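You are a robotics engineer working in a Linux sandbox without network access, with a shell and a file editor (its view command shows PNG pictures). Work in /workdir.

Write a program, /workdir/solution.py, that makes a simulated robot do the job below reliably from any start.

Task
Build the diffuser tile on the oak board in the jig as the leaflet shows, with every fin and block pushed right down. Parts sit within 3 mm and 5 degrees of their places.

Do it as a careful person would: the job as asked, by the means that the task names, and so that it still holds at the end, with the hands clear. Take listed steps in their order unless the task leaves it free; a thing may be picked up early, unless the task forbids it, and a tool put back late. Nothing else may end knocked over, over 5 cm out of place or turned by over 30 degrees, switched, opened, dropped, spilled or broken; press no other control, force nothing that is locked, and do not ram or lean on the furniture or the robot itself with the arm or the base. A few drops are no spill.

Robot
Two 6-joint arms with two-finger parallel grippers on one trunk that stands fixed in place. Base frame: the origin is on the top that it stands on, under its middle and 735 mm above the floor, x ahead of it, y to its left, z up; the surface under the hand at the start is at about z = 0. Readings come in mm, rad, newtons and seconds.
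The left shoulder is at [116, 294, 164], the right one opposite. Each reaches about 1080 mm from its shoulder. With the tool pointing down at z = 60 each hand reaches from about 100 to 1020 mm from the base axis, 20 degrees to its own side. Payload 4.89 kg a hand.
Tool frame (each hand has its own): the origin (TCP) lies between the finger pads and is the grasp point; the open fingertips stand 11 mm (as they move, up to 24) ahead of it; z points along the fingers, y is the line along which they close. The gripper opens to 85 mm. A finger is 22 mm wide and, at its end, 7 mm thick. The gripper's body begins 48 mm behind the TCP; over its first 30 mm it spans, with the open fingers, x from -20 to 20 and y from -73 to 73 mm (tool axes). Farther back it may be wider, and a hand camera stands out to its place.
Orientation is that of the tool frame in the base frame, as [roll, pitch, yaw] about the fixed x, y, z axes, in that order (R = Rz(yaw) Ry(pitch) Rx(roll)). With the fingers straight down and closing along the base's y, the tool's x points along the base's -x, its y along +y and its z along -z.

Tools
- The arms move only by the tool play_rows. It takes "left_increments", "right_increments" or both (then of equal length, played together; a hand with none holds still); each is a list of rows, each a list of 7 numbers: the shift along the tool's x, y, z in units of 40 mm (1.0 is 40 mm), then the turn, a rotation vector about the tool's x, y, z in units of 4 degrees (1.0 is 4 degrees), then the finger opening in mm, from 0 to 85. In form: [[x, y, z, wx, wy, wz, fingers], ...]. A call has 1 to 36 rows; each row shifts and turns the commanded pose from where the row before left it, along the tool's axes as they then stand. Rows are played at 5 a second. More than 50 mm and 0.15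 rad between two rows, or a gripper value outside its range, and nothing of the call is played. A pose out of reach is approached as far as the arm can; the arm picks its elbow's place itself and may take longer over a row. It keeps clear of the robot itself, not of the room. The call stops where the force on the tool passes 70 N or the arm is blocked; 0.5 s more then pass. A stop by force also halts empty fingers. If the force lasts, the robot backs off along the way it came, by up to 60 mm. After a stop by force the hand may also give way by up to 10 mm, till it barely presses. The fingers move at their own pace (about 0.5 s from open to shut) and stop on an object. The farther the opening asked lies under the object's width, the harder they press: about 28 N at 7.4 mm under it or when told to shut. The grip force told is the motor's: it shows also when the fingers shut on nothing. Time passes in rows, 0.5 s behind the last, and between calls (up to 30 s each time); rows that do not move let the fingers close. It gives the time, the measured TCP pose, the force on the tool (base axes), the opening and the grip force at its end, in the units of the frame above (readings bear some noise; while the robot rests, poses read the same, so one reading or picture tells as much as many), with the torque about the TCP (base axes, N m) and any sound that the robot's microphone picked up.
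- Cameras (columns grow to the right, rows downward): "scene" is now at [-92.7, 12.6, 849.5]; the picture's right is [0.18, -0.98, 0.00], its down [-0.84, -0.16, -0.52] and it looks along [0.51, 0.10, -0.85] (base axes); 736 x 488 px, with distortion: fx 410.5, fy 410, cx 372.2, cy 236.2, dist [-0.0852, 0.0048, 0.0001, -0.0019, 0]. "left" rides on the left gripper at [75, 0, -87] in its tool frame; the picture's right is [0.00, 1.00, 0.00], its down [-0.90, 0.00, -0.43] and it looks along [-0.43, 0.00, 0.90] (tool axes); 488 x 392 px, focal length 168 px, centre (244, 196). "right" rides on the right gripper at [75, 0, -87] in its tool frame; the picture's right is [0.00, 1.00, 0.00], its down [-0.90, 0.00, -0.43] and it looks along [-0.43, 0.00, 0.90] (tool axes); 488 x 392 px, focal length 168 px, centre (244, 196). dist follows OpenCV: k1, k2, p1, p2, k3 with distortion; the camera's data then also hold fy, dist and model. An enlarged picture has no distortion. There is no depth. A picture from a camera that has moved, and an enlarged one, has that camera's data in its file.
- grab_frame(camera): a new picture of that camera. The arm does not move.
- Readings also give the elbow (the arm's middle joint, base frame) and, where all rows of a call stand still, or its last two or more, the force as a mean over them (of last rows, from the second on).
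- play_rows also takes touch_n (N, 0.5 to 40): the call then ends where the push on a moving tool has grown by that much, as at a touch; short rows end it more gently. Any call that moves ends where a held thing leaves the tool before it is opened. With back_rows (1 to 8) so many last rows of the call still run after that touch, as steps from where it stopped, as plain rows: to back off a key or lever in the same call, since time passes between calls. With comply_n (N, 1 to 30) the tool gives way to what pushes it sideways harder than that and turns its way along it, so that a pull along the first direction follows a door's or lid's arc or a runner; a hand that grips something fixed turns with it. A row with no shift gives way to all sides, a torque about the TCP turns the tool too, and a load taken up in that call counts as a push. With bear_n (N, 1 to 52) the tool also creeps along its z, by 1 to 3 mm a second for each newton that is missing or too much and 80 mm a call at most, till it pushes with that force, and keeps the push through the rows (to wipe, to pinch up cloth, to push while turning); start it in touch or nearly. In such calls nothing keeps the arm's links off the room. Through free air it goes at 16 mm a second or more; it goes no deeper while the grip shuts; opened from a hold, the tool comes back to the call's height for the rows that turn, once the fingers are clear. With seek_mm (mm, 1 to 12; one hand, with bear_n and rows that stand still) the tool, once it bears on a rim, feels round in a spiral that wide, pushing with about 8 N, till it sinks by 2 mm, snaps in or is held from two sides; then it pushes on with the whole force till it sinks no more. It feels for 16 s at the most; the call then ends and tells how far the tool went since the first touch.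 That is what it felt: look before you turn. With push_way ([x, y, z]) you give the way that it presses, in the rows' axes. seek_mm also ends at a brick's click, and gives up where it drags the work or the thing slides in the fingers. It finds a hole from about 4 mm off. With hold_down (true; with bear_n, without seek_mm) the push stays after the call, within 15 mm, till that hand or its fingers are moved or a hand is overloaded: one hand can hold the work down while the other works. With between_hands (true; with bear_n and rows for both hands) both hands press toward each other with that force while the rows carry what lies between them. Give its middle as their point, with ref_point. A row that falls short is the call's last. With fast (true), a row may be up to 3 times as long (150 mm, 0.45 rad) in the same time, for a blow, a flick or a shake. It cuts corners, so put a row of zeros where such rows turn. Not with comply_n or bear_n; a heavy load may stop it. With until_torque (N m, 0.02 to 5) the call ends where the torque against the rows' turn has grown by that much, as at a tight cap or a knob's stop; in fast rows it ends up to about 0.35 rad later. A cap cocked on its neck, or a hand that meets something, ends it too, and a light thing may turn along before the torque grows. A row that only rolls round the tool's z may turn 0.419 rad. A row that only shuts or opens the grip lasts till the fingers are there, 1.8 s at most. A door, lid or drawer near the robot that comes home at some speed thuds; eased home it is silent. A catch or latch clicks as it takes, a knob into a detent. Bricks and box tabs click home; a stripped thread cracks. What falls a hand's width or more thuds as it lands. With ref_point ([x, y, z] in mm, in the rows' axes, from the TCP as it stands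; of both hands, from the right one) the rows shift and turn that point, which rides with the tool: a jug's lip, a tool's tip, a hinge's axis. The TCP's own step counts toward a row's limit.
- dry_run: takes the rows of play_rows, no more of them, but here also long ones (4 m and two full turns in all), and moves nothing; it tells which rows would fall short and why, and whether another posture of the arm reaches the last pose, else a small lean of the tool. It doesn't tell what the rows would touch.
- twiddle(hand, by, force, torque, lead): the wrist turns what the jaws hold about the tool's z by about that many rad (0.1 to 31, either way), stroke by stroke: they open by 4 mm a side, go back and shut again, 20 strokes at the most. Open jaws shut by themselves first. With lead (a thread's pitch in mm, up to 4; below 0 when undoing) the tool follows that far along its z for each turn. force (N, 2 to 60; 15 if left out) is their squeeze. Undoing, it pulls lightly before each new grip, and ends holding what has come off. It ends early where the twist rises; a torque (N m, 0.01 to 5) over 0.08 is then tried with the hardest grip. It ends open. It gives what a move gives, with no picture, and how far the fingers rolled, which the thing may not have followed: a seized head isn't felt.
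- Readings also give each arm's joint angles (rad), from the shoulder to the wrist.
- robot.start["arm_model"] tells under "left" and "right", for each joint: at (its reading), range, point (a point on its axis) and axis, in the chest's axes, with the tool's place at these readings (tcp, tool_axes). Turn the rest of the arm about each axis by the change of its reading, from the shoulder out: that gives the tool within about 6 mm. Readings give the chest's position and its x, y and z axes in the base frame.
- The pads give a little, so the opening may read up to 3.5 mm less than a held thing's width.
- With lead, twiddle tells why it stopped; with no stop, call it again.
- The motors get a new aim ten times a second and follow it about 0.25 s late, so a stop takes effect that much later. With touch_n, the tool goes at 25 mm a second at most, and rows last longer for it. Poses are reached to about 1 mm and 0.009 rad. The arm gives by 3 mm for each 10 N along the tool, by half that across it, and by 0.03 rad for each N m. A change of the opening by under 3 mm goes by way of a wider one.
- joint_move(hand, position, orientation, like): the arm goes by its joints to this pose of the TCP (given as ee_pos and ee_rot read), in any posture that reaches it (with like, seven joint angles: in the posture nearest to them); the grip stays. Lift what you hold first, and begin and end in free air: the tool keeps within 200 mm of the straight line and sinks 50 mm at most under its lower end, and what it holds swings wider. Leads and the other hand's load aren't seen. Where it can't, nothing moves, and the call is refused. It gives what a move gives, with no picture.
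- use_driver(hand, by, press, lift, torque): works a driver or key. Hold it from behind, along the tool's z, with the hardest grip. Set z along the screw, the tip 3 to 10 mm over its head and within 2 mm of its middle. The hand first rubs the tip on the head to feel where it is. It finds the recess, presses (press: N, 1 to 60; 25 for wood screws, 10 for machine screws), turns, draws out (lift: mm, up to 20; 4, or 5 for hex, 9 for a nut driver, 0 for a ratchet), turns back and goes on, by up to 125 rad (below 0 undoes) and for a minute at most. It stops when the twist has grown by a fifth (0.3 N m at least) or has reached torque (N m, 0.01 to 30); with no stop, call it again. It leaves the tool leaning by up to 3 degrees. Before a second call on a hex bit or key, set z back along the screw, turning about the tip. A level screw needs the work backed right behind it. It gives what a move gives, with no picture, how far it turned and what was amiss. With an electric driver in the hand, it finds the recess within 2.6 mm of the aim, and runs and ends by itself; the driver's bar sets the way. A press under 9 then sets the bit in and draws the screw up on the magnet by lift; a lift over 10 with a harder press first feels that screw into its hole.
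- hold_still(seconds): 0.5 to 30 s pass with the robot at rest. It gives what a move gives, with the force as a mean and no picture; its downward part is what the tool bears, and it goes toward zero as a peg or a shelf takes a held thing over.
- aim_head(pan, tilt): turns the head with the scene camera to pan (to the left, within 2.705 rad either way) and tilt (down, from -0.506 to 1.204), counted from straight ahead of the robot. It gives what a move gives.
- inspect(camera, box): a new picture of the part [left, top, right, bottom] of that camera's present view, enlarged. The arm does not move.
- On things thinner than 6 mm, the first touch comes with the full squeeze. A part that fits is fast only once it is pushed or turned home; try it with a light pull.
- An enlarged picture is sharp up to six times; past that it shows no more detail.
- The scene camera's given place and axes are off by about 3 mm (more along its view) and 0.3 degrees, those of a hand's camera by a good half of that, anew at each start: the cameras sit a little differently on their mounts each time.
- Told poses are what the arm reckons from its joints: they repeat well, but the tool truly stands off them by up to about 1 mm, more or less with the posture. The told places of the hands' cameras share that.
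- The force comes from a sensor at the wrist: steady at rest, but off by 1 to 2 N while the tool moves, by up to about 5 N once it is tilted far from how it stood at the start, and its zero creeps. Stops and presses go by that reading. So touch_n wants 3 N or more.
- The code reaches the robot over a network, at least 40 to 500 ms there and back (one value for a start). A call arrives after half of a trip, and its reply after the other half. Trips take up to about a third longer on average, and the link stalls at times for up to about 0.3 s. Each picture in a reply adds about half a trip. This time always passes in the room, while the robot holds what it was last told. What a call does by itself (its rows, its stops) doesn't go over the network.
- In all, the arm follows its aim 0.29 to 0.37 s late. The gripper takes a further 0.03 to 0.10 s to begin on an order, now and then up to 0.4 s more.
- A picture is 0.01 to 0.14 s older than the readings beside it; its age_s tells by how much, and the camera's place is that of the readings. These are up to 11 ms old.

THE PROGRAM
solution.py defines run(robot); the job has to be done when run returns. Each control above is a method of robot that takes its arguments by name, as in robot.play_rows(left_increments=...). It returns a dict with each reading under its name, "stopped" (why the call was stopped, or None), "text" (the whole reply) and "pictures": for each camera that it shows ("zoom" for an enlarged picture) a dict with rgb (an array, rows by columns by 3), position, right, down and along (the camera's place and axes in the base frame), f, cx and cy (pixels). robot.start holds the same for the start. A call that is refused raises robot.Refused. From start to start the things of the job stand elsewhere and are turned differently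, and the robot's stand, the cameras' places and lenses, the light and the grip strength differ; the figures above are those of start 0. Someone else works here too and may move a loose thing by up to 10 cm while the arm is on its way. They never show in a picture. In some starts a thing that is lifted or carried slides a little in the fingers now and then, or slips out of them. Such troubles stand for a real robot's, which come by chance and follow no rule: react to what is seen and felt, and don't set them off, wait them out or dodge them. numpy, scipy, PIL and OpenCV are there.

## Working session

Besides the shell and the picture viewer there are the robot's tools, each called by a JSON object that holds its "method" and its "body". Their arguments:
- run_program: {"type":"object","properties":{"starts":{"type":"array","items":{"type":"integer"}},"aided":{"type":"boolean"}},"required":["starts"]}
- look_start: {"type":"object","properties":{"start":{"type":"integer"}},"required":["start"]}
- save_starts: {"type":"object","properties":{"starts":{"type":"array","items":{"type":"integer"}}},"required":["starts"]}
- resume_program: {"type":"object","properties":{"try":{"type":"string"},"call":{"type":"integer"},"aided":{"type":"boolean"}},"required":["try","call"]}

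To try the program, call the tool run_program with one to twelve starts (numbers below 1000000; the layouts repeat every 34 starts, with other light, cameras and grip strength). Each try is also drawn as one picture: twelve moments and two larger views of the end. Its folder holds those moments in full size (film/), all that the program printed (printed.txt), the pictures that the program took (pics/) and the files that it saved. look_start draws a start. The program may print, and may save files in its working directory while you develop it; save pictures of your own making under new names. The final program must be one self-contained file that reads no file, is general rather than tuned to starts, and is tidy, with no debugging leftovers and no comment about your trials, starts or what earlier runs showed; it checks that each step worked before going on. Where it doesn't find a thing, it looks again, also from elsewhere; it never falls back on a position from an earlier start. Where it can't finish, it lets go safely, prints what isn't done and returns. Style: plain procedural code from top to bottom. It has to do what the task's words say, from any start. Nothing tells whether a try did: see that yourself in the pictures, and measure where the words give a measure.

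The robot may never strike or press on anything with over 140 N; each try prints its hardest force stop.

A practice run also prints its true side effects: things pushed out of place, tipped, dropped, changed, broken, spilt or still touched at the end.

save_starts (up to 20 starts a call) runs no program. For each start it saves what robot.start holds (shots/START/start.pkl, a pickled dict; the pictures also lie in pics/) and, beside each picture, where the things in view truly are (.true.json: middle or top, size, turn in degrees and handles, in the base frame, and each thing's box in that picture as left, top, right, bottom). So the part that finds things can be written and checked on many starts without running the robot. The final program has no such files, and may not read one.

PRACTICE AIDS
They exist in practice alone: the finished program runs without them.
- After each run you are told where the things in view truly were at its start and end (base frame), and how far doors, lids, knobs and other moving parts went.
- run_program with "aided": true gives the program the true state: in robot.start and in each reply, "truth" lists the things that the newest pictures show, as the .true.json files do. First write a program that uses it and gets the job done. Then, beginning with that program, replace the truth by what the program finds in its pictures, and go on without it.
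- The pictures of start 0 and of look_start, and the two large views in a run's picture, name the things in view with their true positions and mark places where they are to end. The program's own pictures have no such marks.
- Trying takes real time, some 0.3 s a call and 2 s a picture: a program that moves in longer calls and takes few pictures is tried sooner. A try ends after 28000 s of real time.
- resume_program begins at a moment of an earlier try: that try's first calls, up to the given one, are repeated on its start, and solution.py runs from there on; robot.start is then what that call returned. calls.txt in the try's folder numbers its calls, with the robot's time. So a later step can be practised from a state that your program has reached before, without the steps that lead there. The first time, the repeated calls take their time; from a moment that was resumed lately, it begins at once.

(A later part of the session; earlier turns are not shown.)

View /workdir/w/a.png

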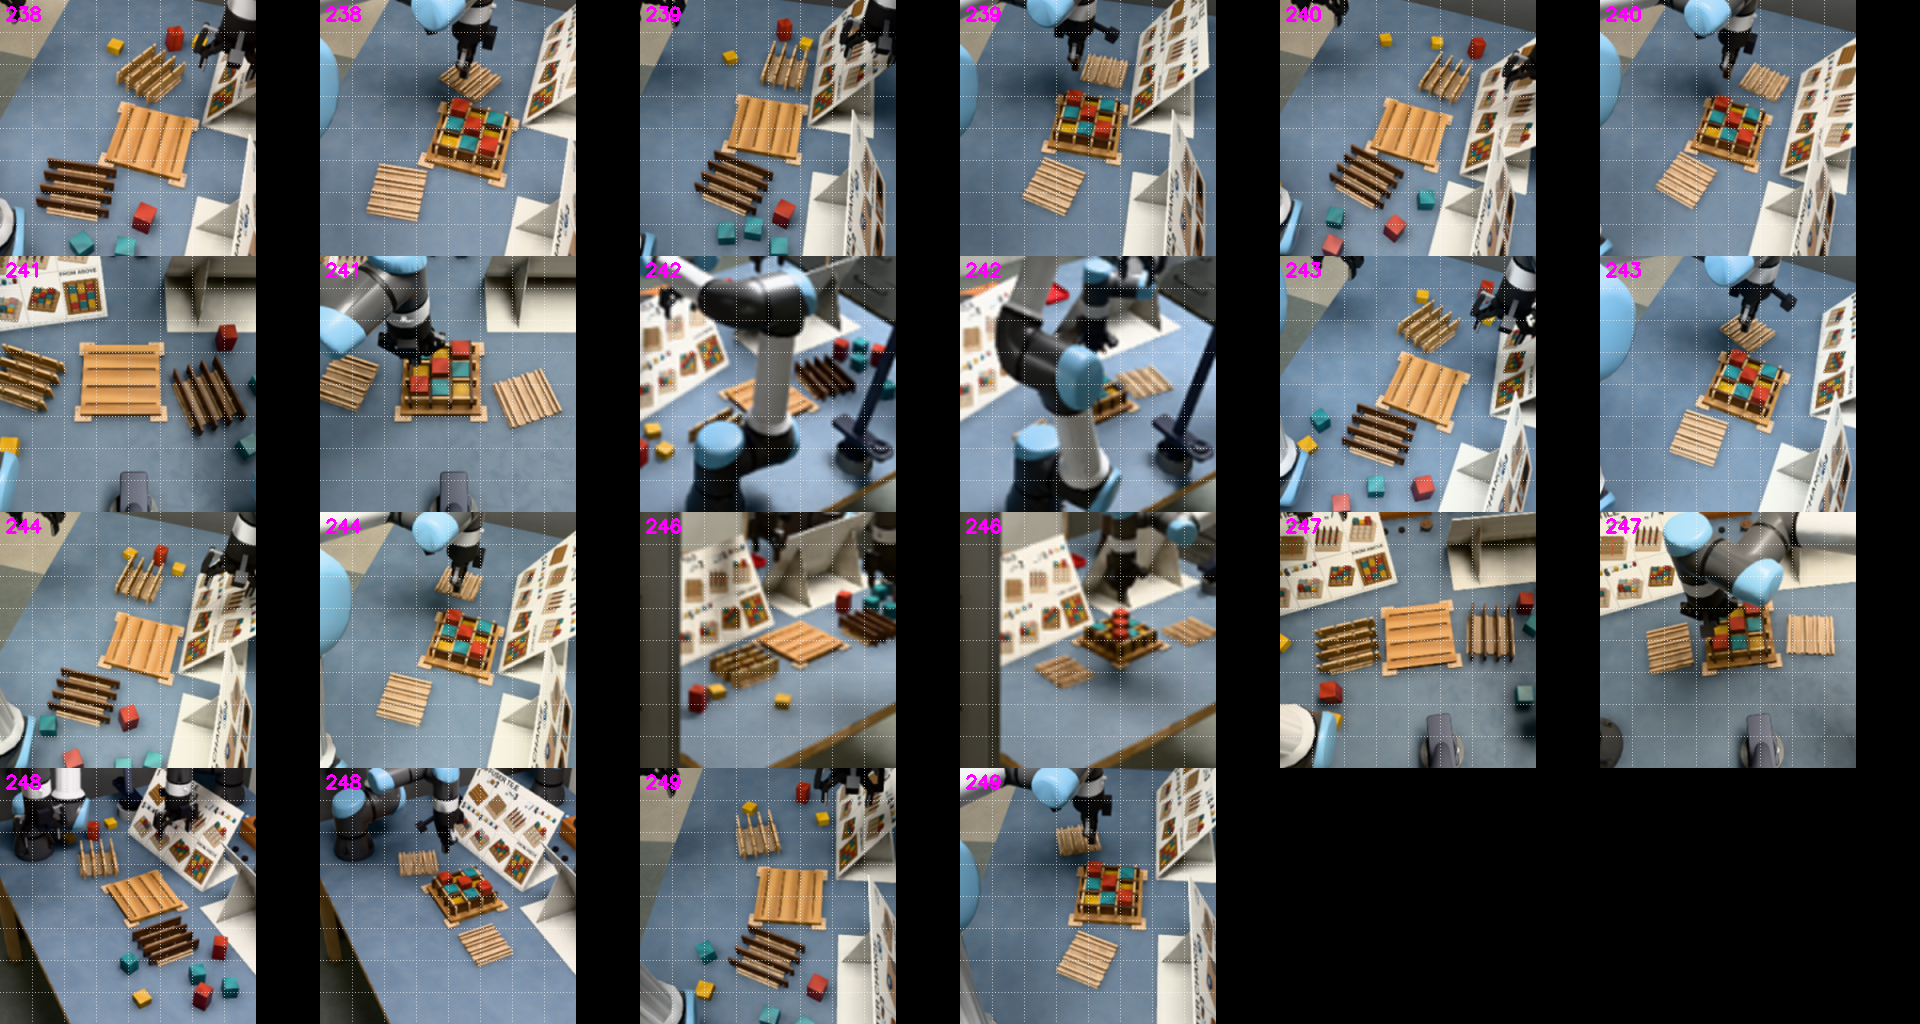

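View /workdir/w/b.png

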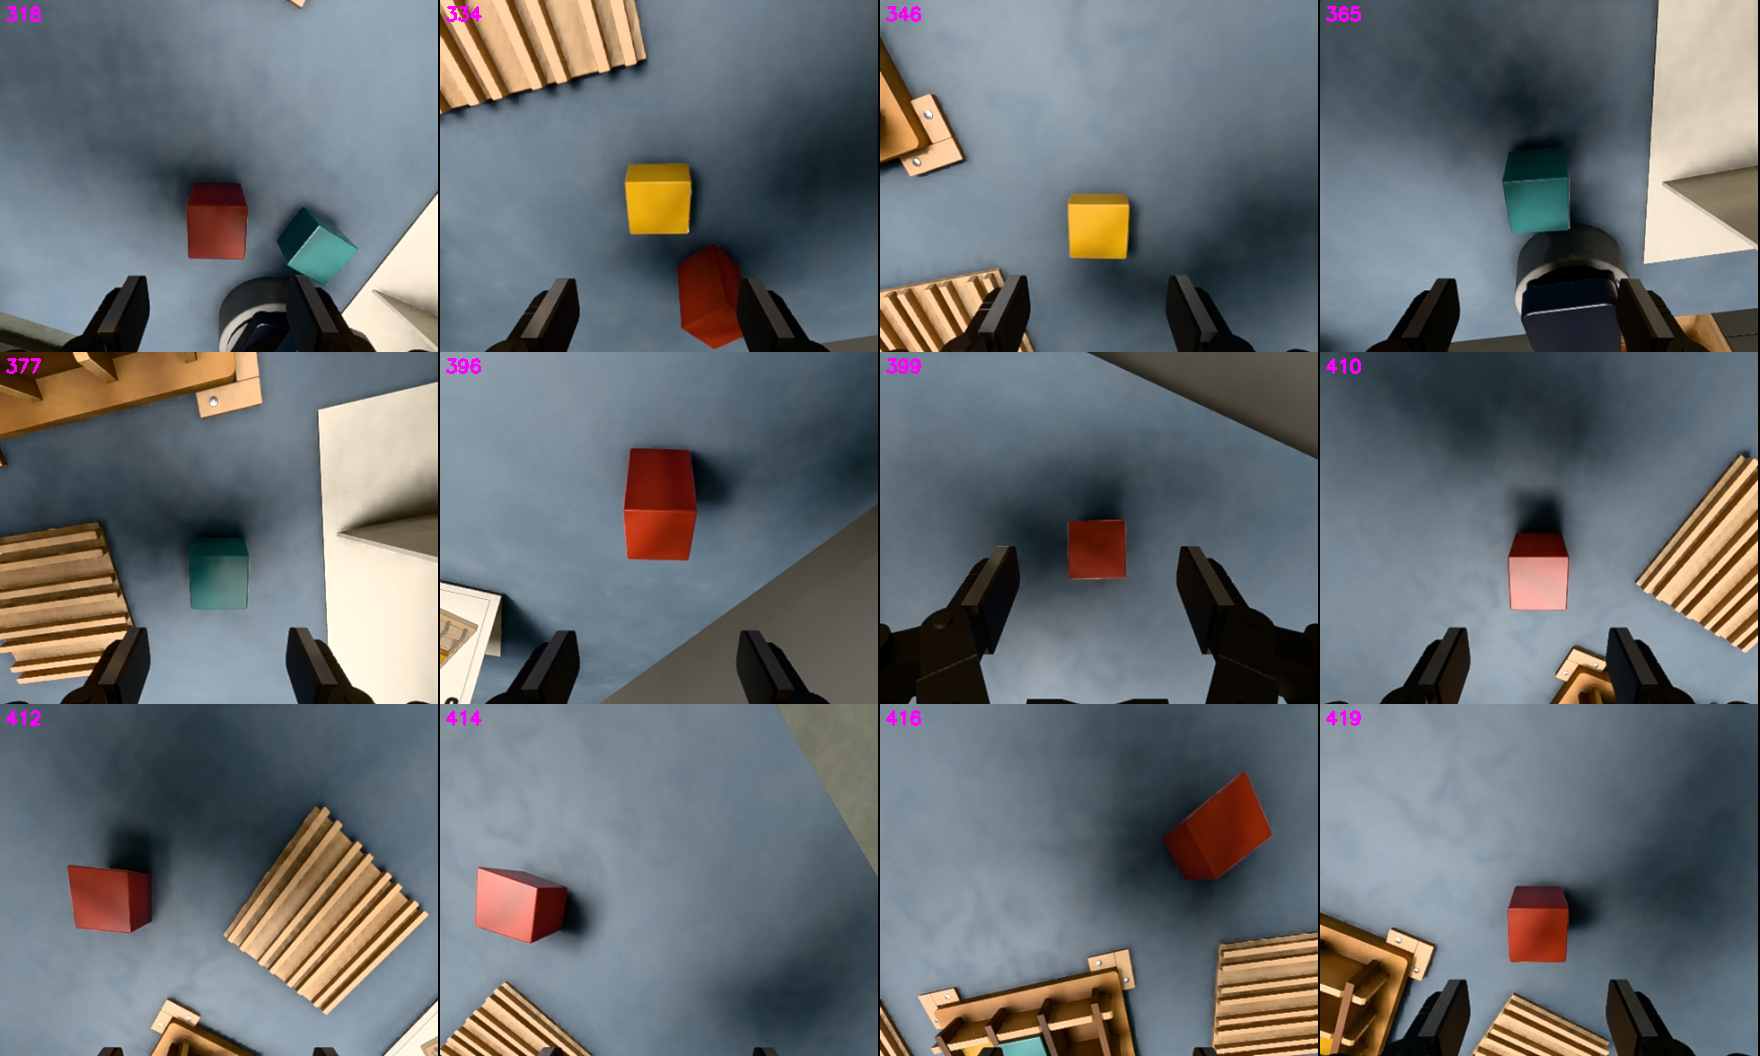

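```bash
cd /workdir && md5sum solution.py runs/052_start249/solution.py w/final_c.py && grep -n "^import\|^from\|print(" solution.py && grep -nic "debug\|todo\|trial\|start [0-9]" solution.py; cat runs/052_start*/printed.txt | grep -v "tile is built"
```

```text
948e7b0340e530a9ece58af24743d423  solution.py
948e7b0340e530a9ece58af24743d423  runs/052_start249/solution.py
948e7b0340e530a9ece58af24743d423  w/final_c.py
7:import itertools
8:from types import SimpleNamespace as Record
10:import cv2
11:import numpy as np
12:from scipy.optimize import least_squares
13:from scipy.spatial.transform import Rotation
1419:        print("Not done: a rack is out of its place.")
1624:            print(f"{step.name}: {setback}")
1670:            print(f"While clearing the hands: {setback}")
1687:        print("The tile is built.")
1691:        print(f"Stopped: {setback}. Not done: {', '.join(step.name for step in steps) or 'putting a rack back'}.")
4
yellow block of the front row: the fingers met something on the way down
walnut fin 3: the walnut part slipped out of the fingers
walnut fin 3: stopped in row 1 (left hand): the held thing left the tool; the commanded pose is now the measured one
red block of the front row: the red part slipped out of the fingers
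yellow block of the front row: the fingers did not close on the yellow part
red block of the back row: the fingers did not close on the red part
birch fin 4: the birch part slipped out of the fingers
yellow block of the middle row: the yellow part slipped out of the fingers
```

```bash
cd /workdir && grep -ni "debug\|todo\|trial\|start [0-9]" solution.py
```

```text
580:    def misses(trial):
581:        return [((pixels_of(view, trial)[:, 0] - found) * normal).sum(1) * clear
586:        numbers = least_squares(lambda trial: np.concatenate([*misses(trial), (trial - expected) * stiffness]),
760:        return fit_edges([view], lambda view, trial: project(view, carry(pose_of(trial), edges)), np.array(numbers),
```

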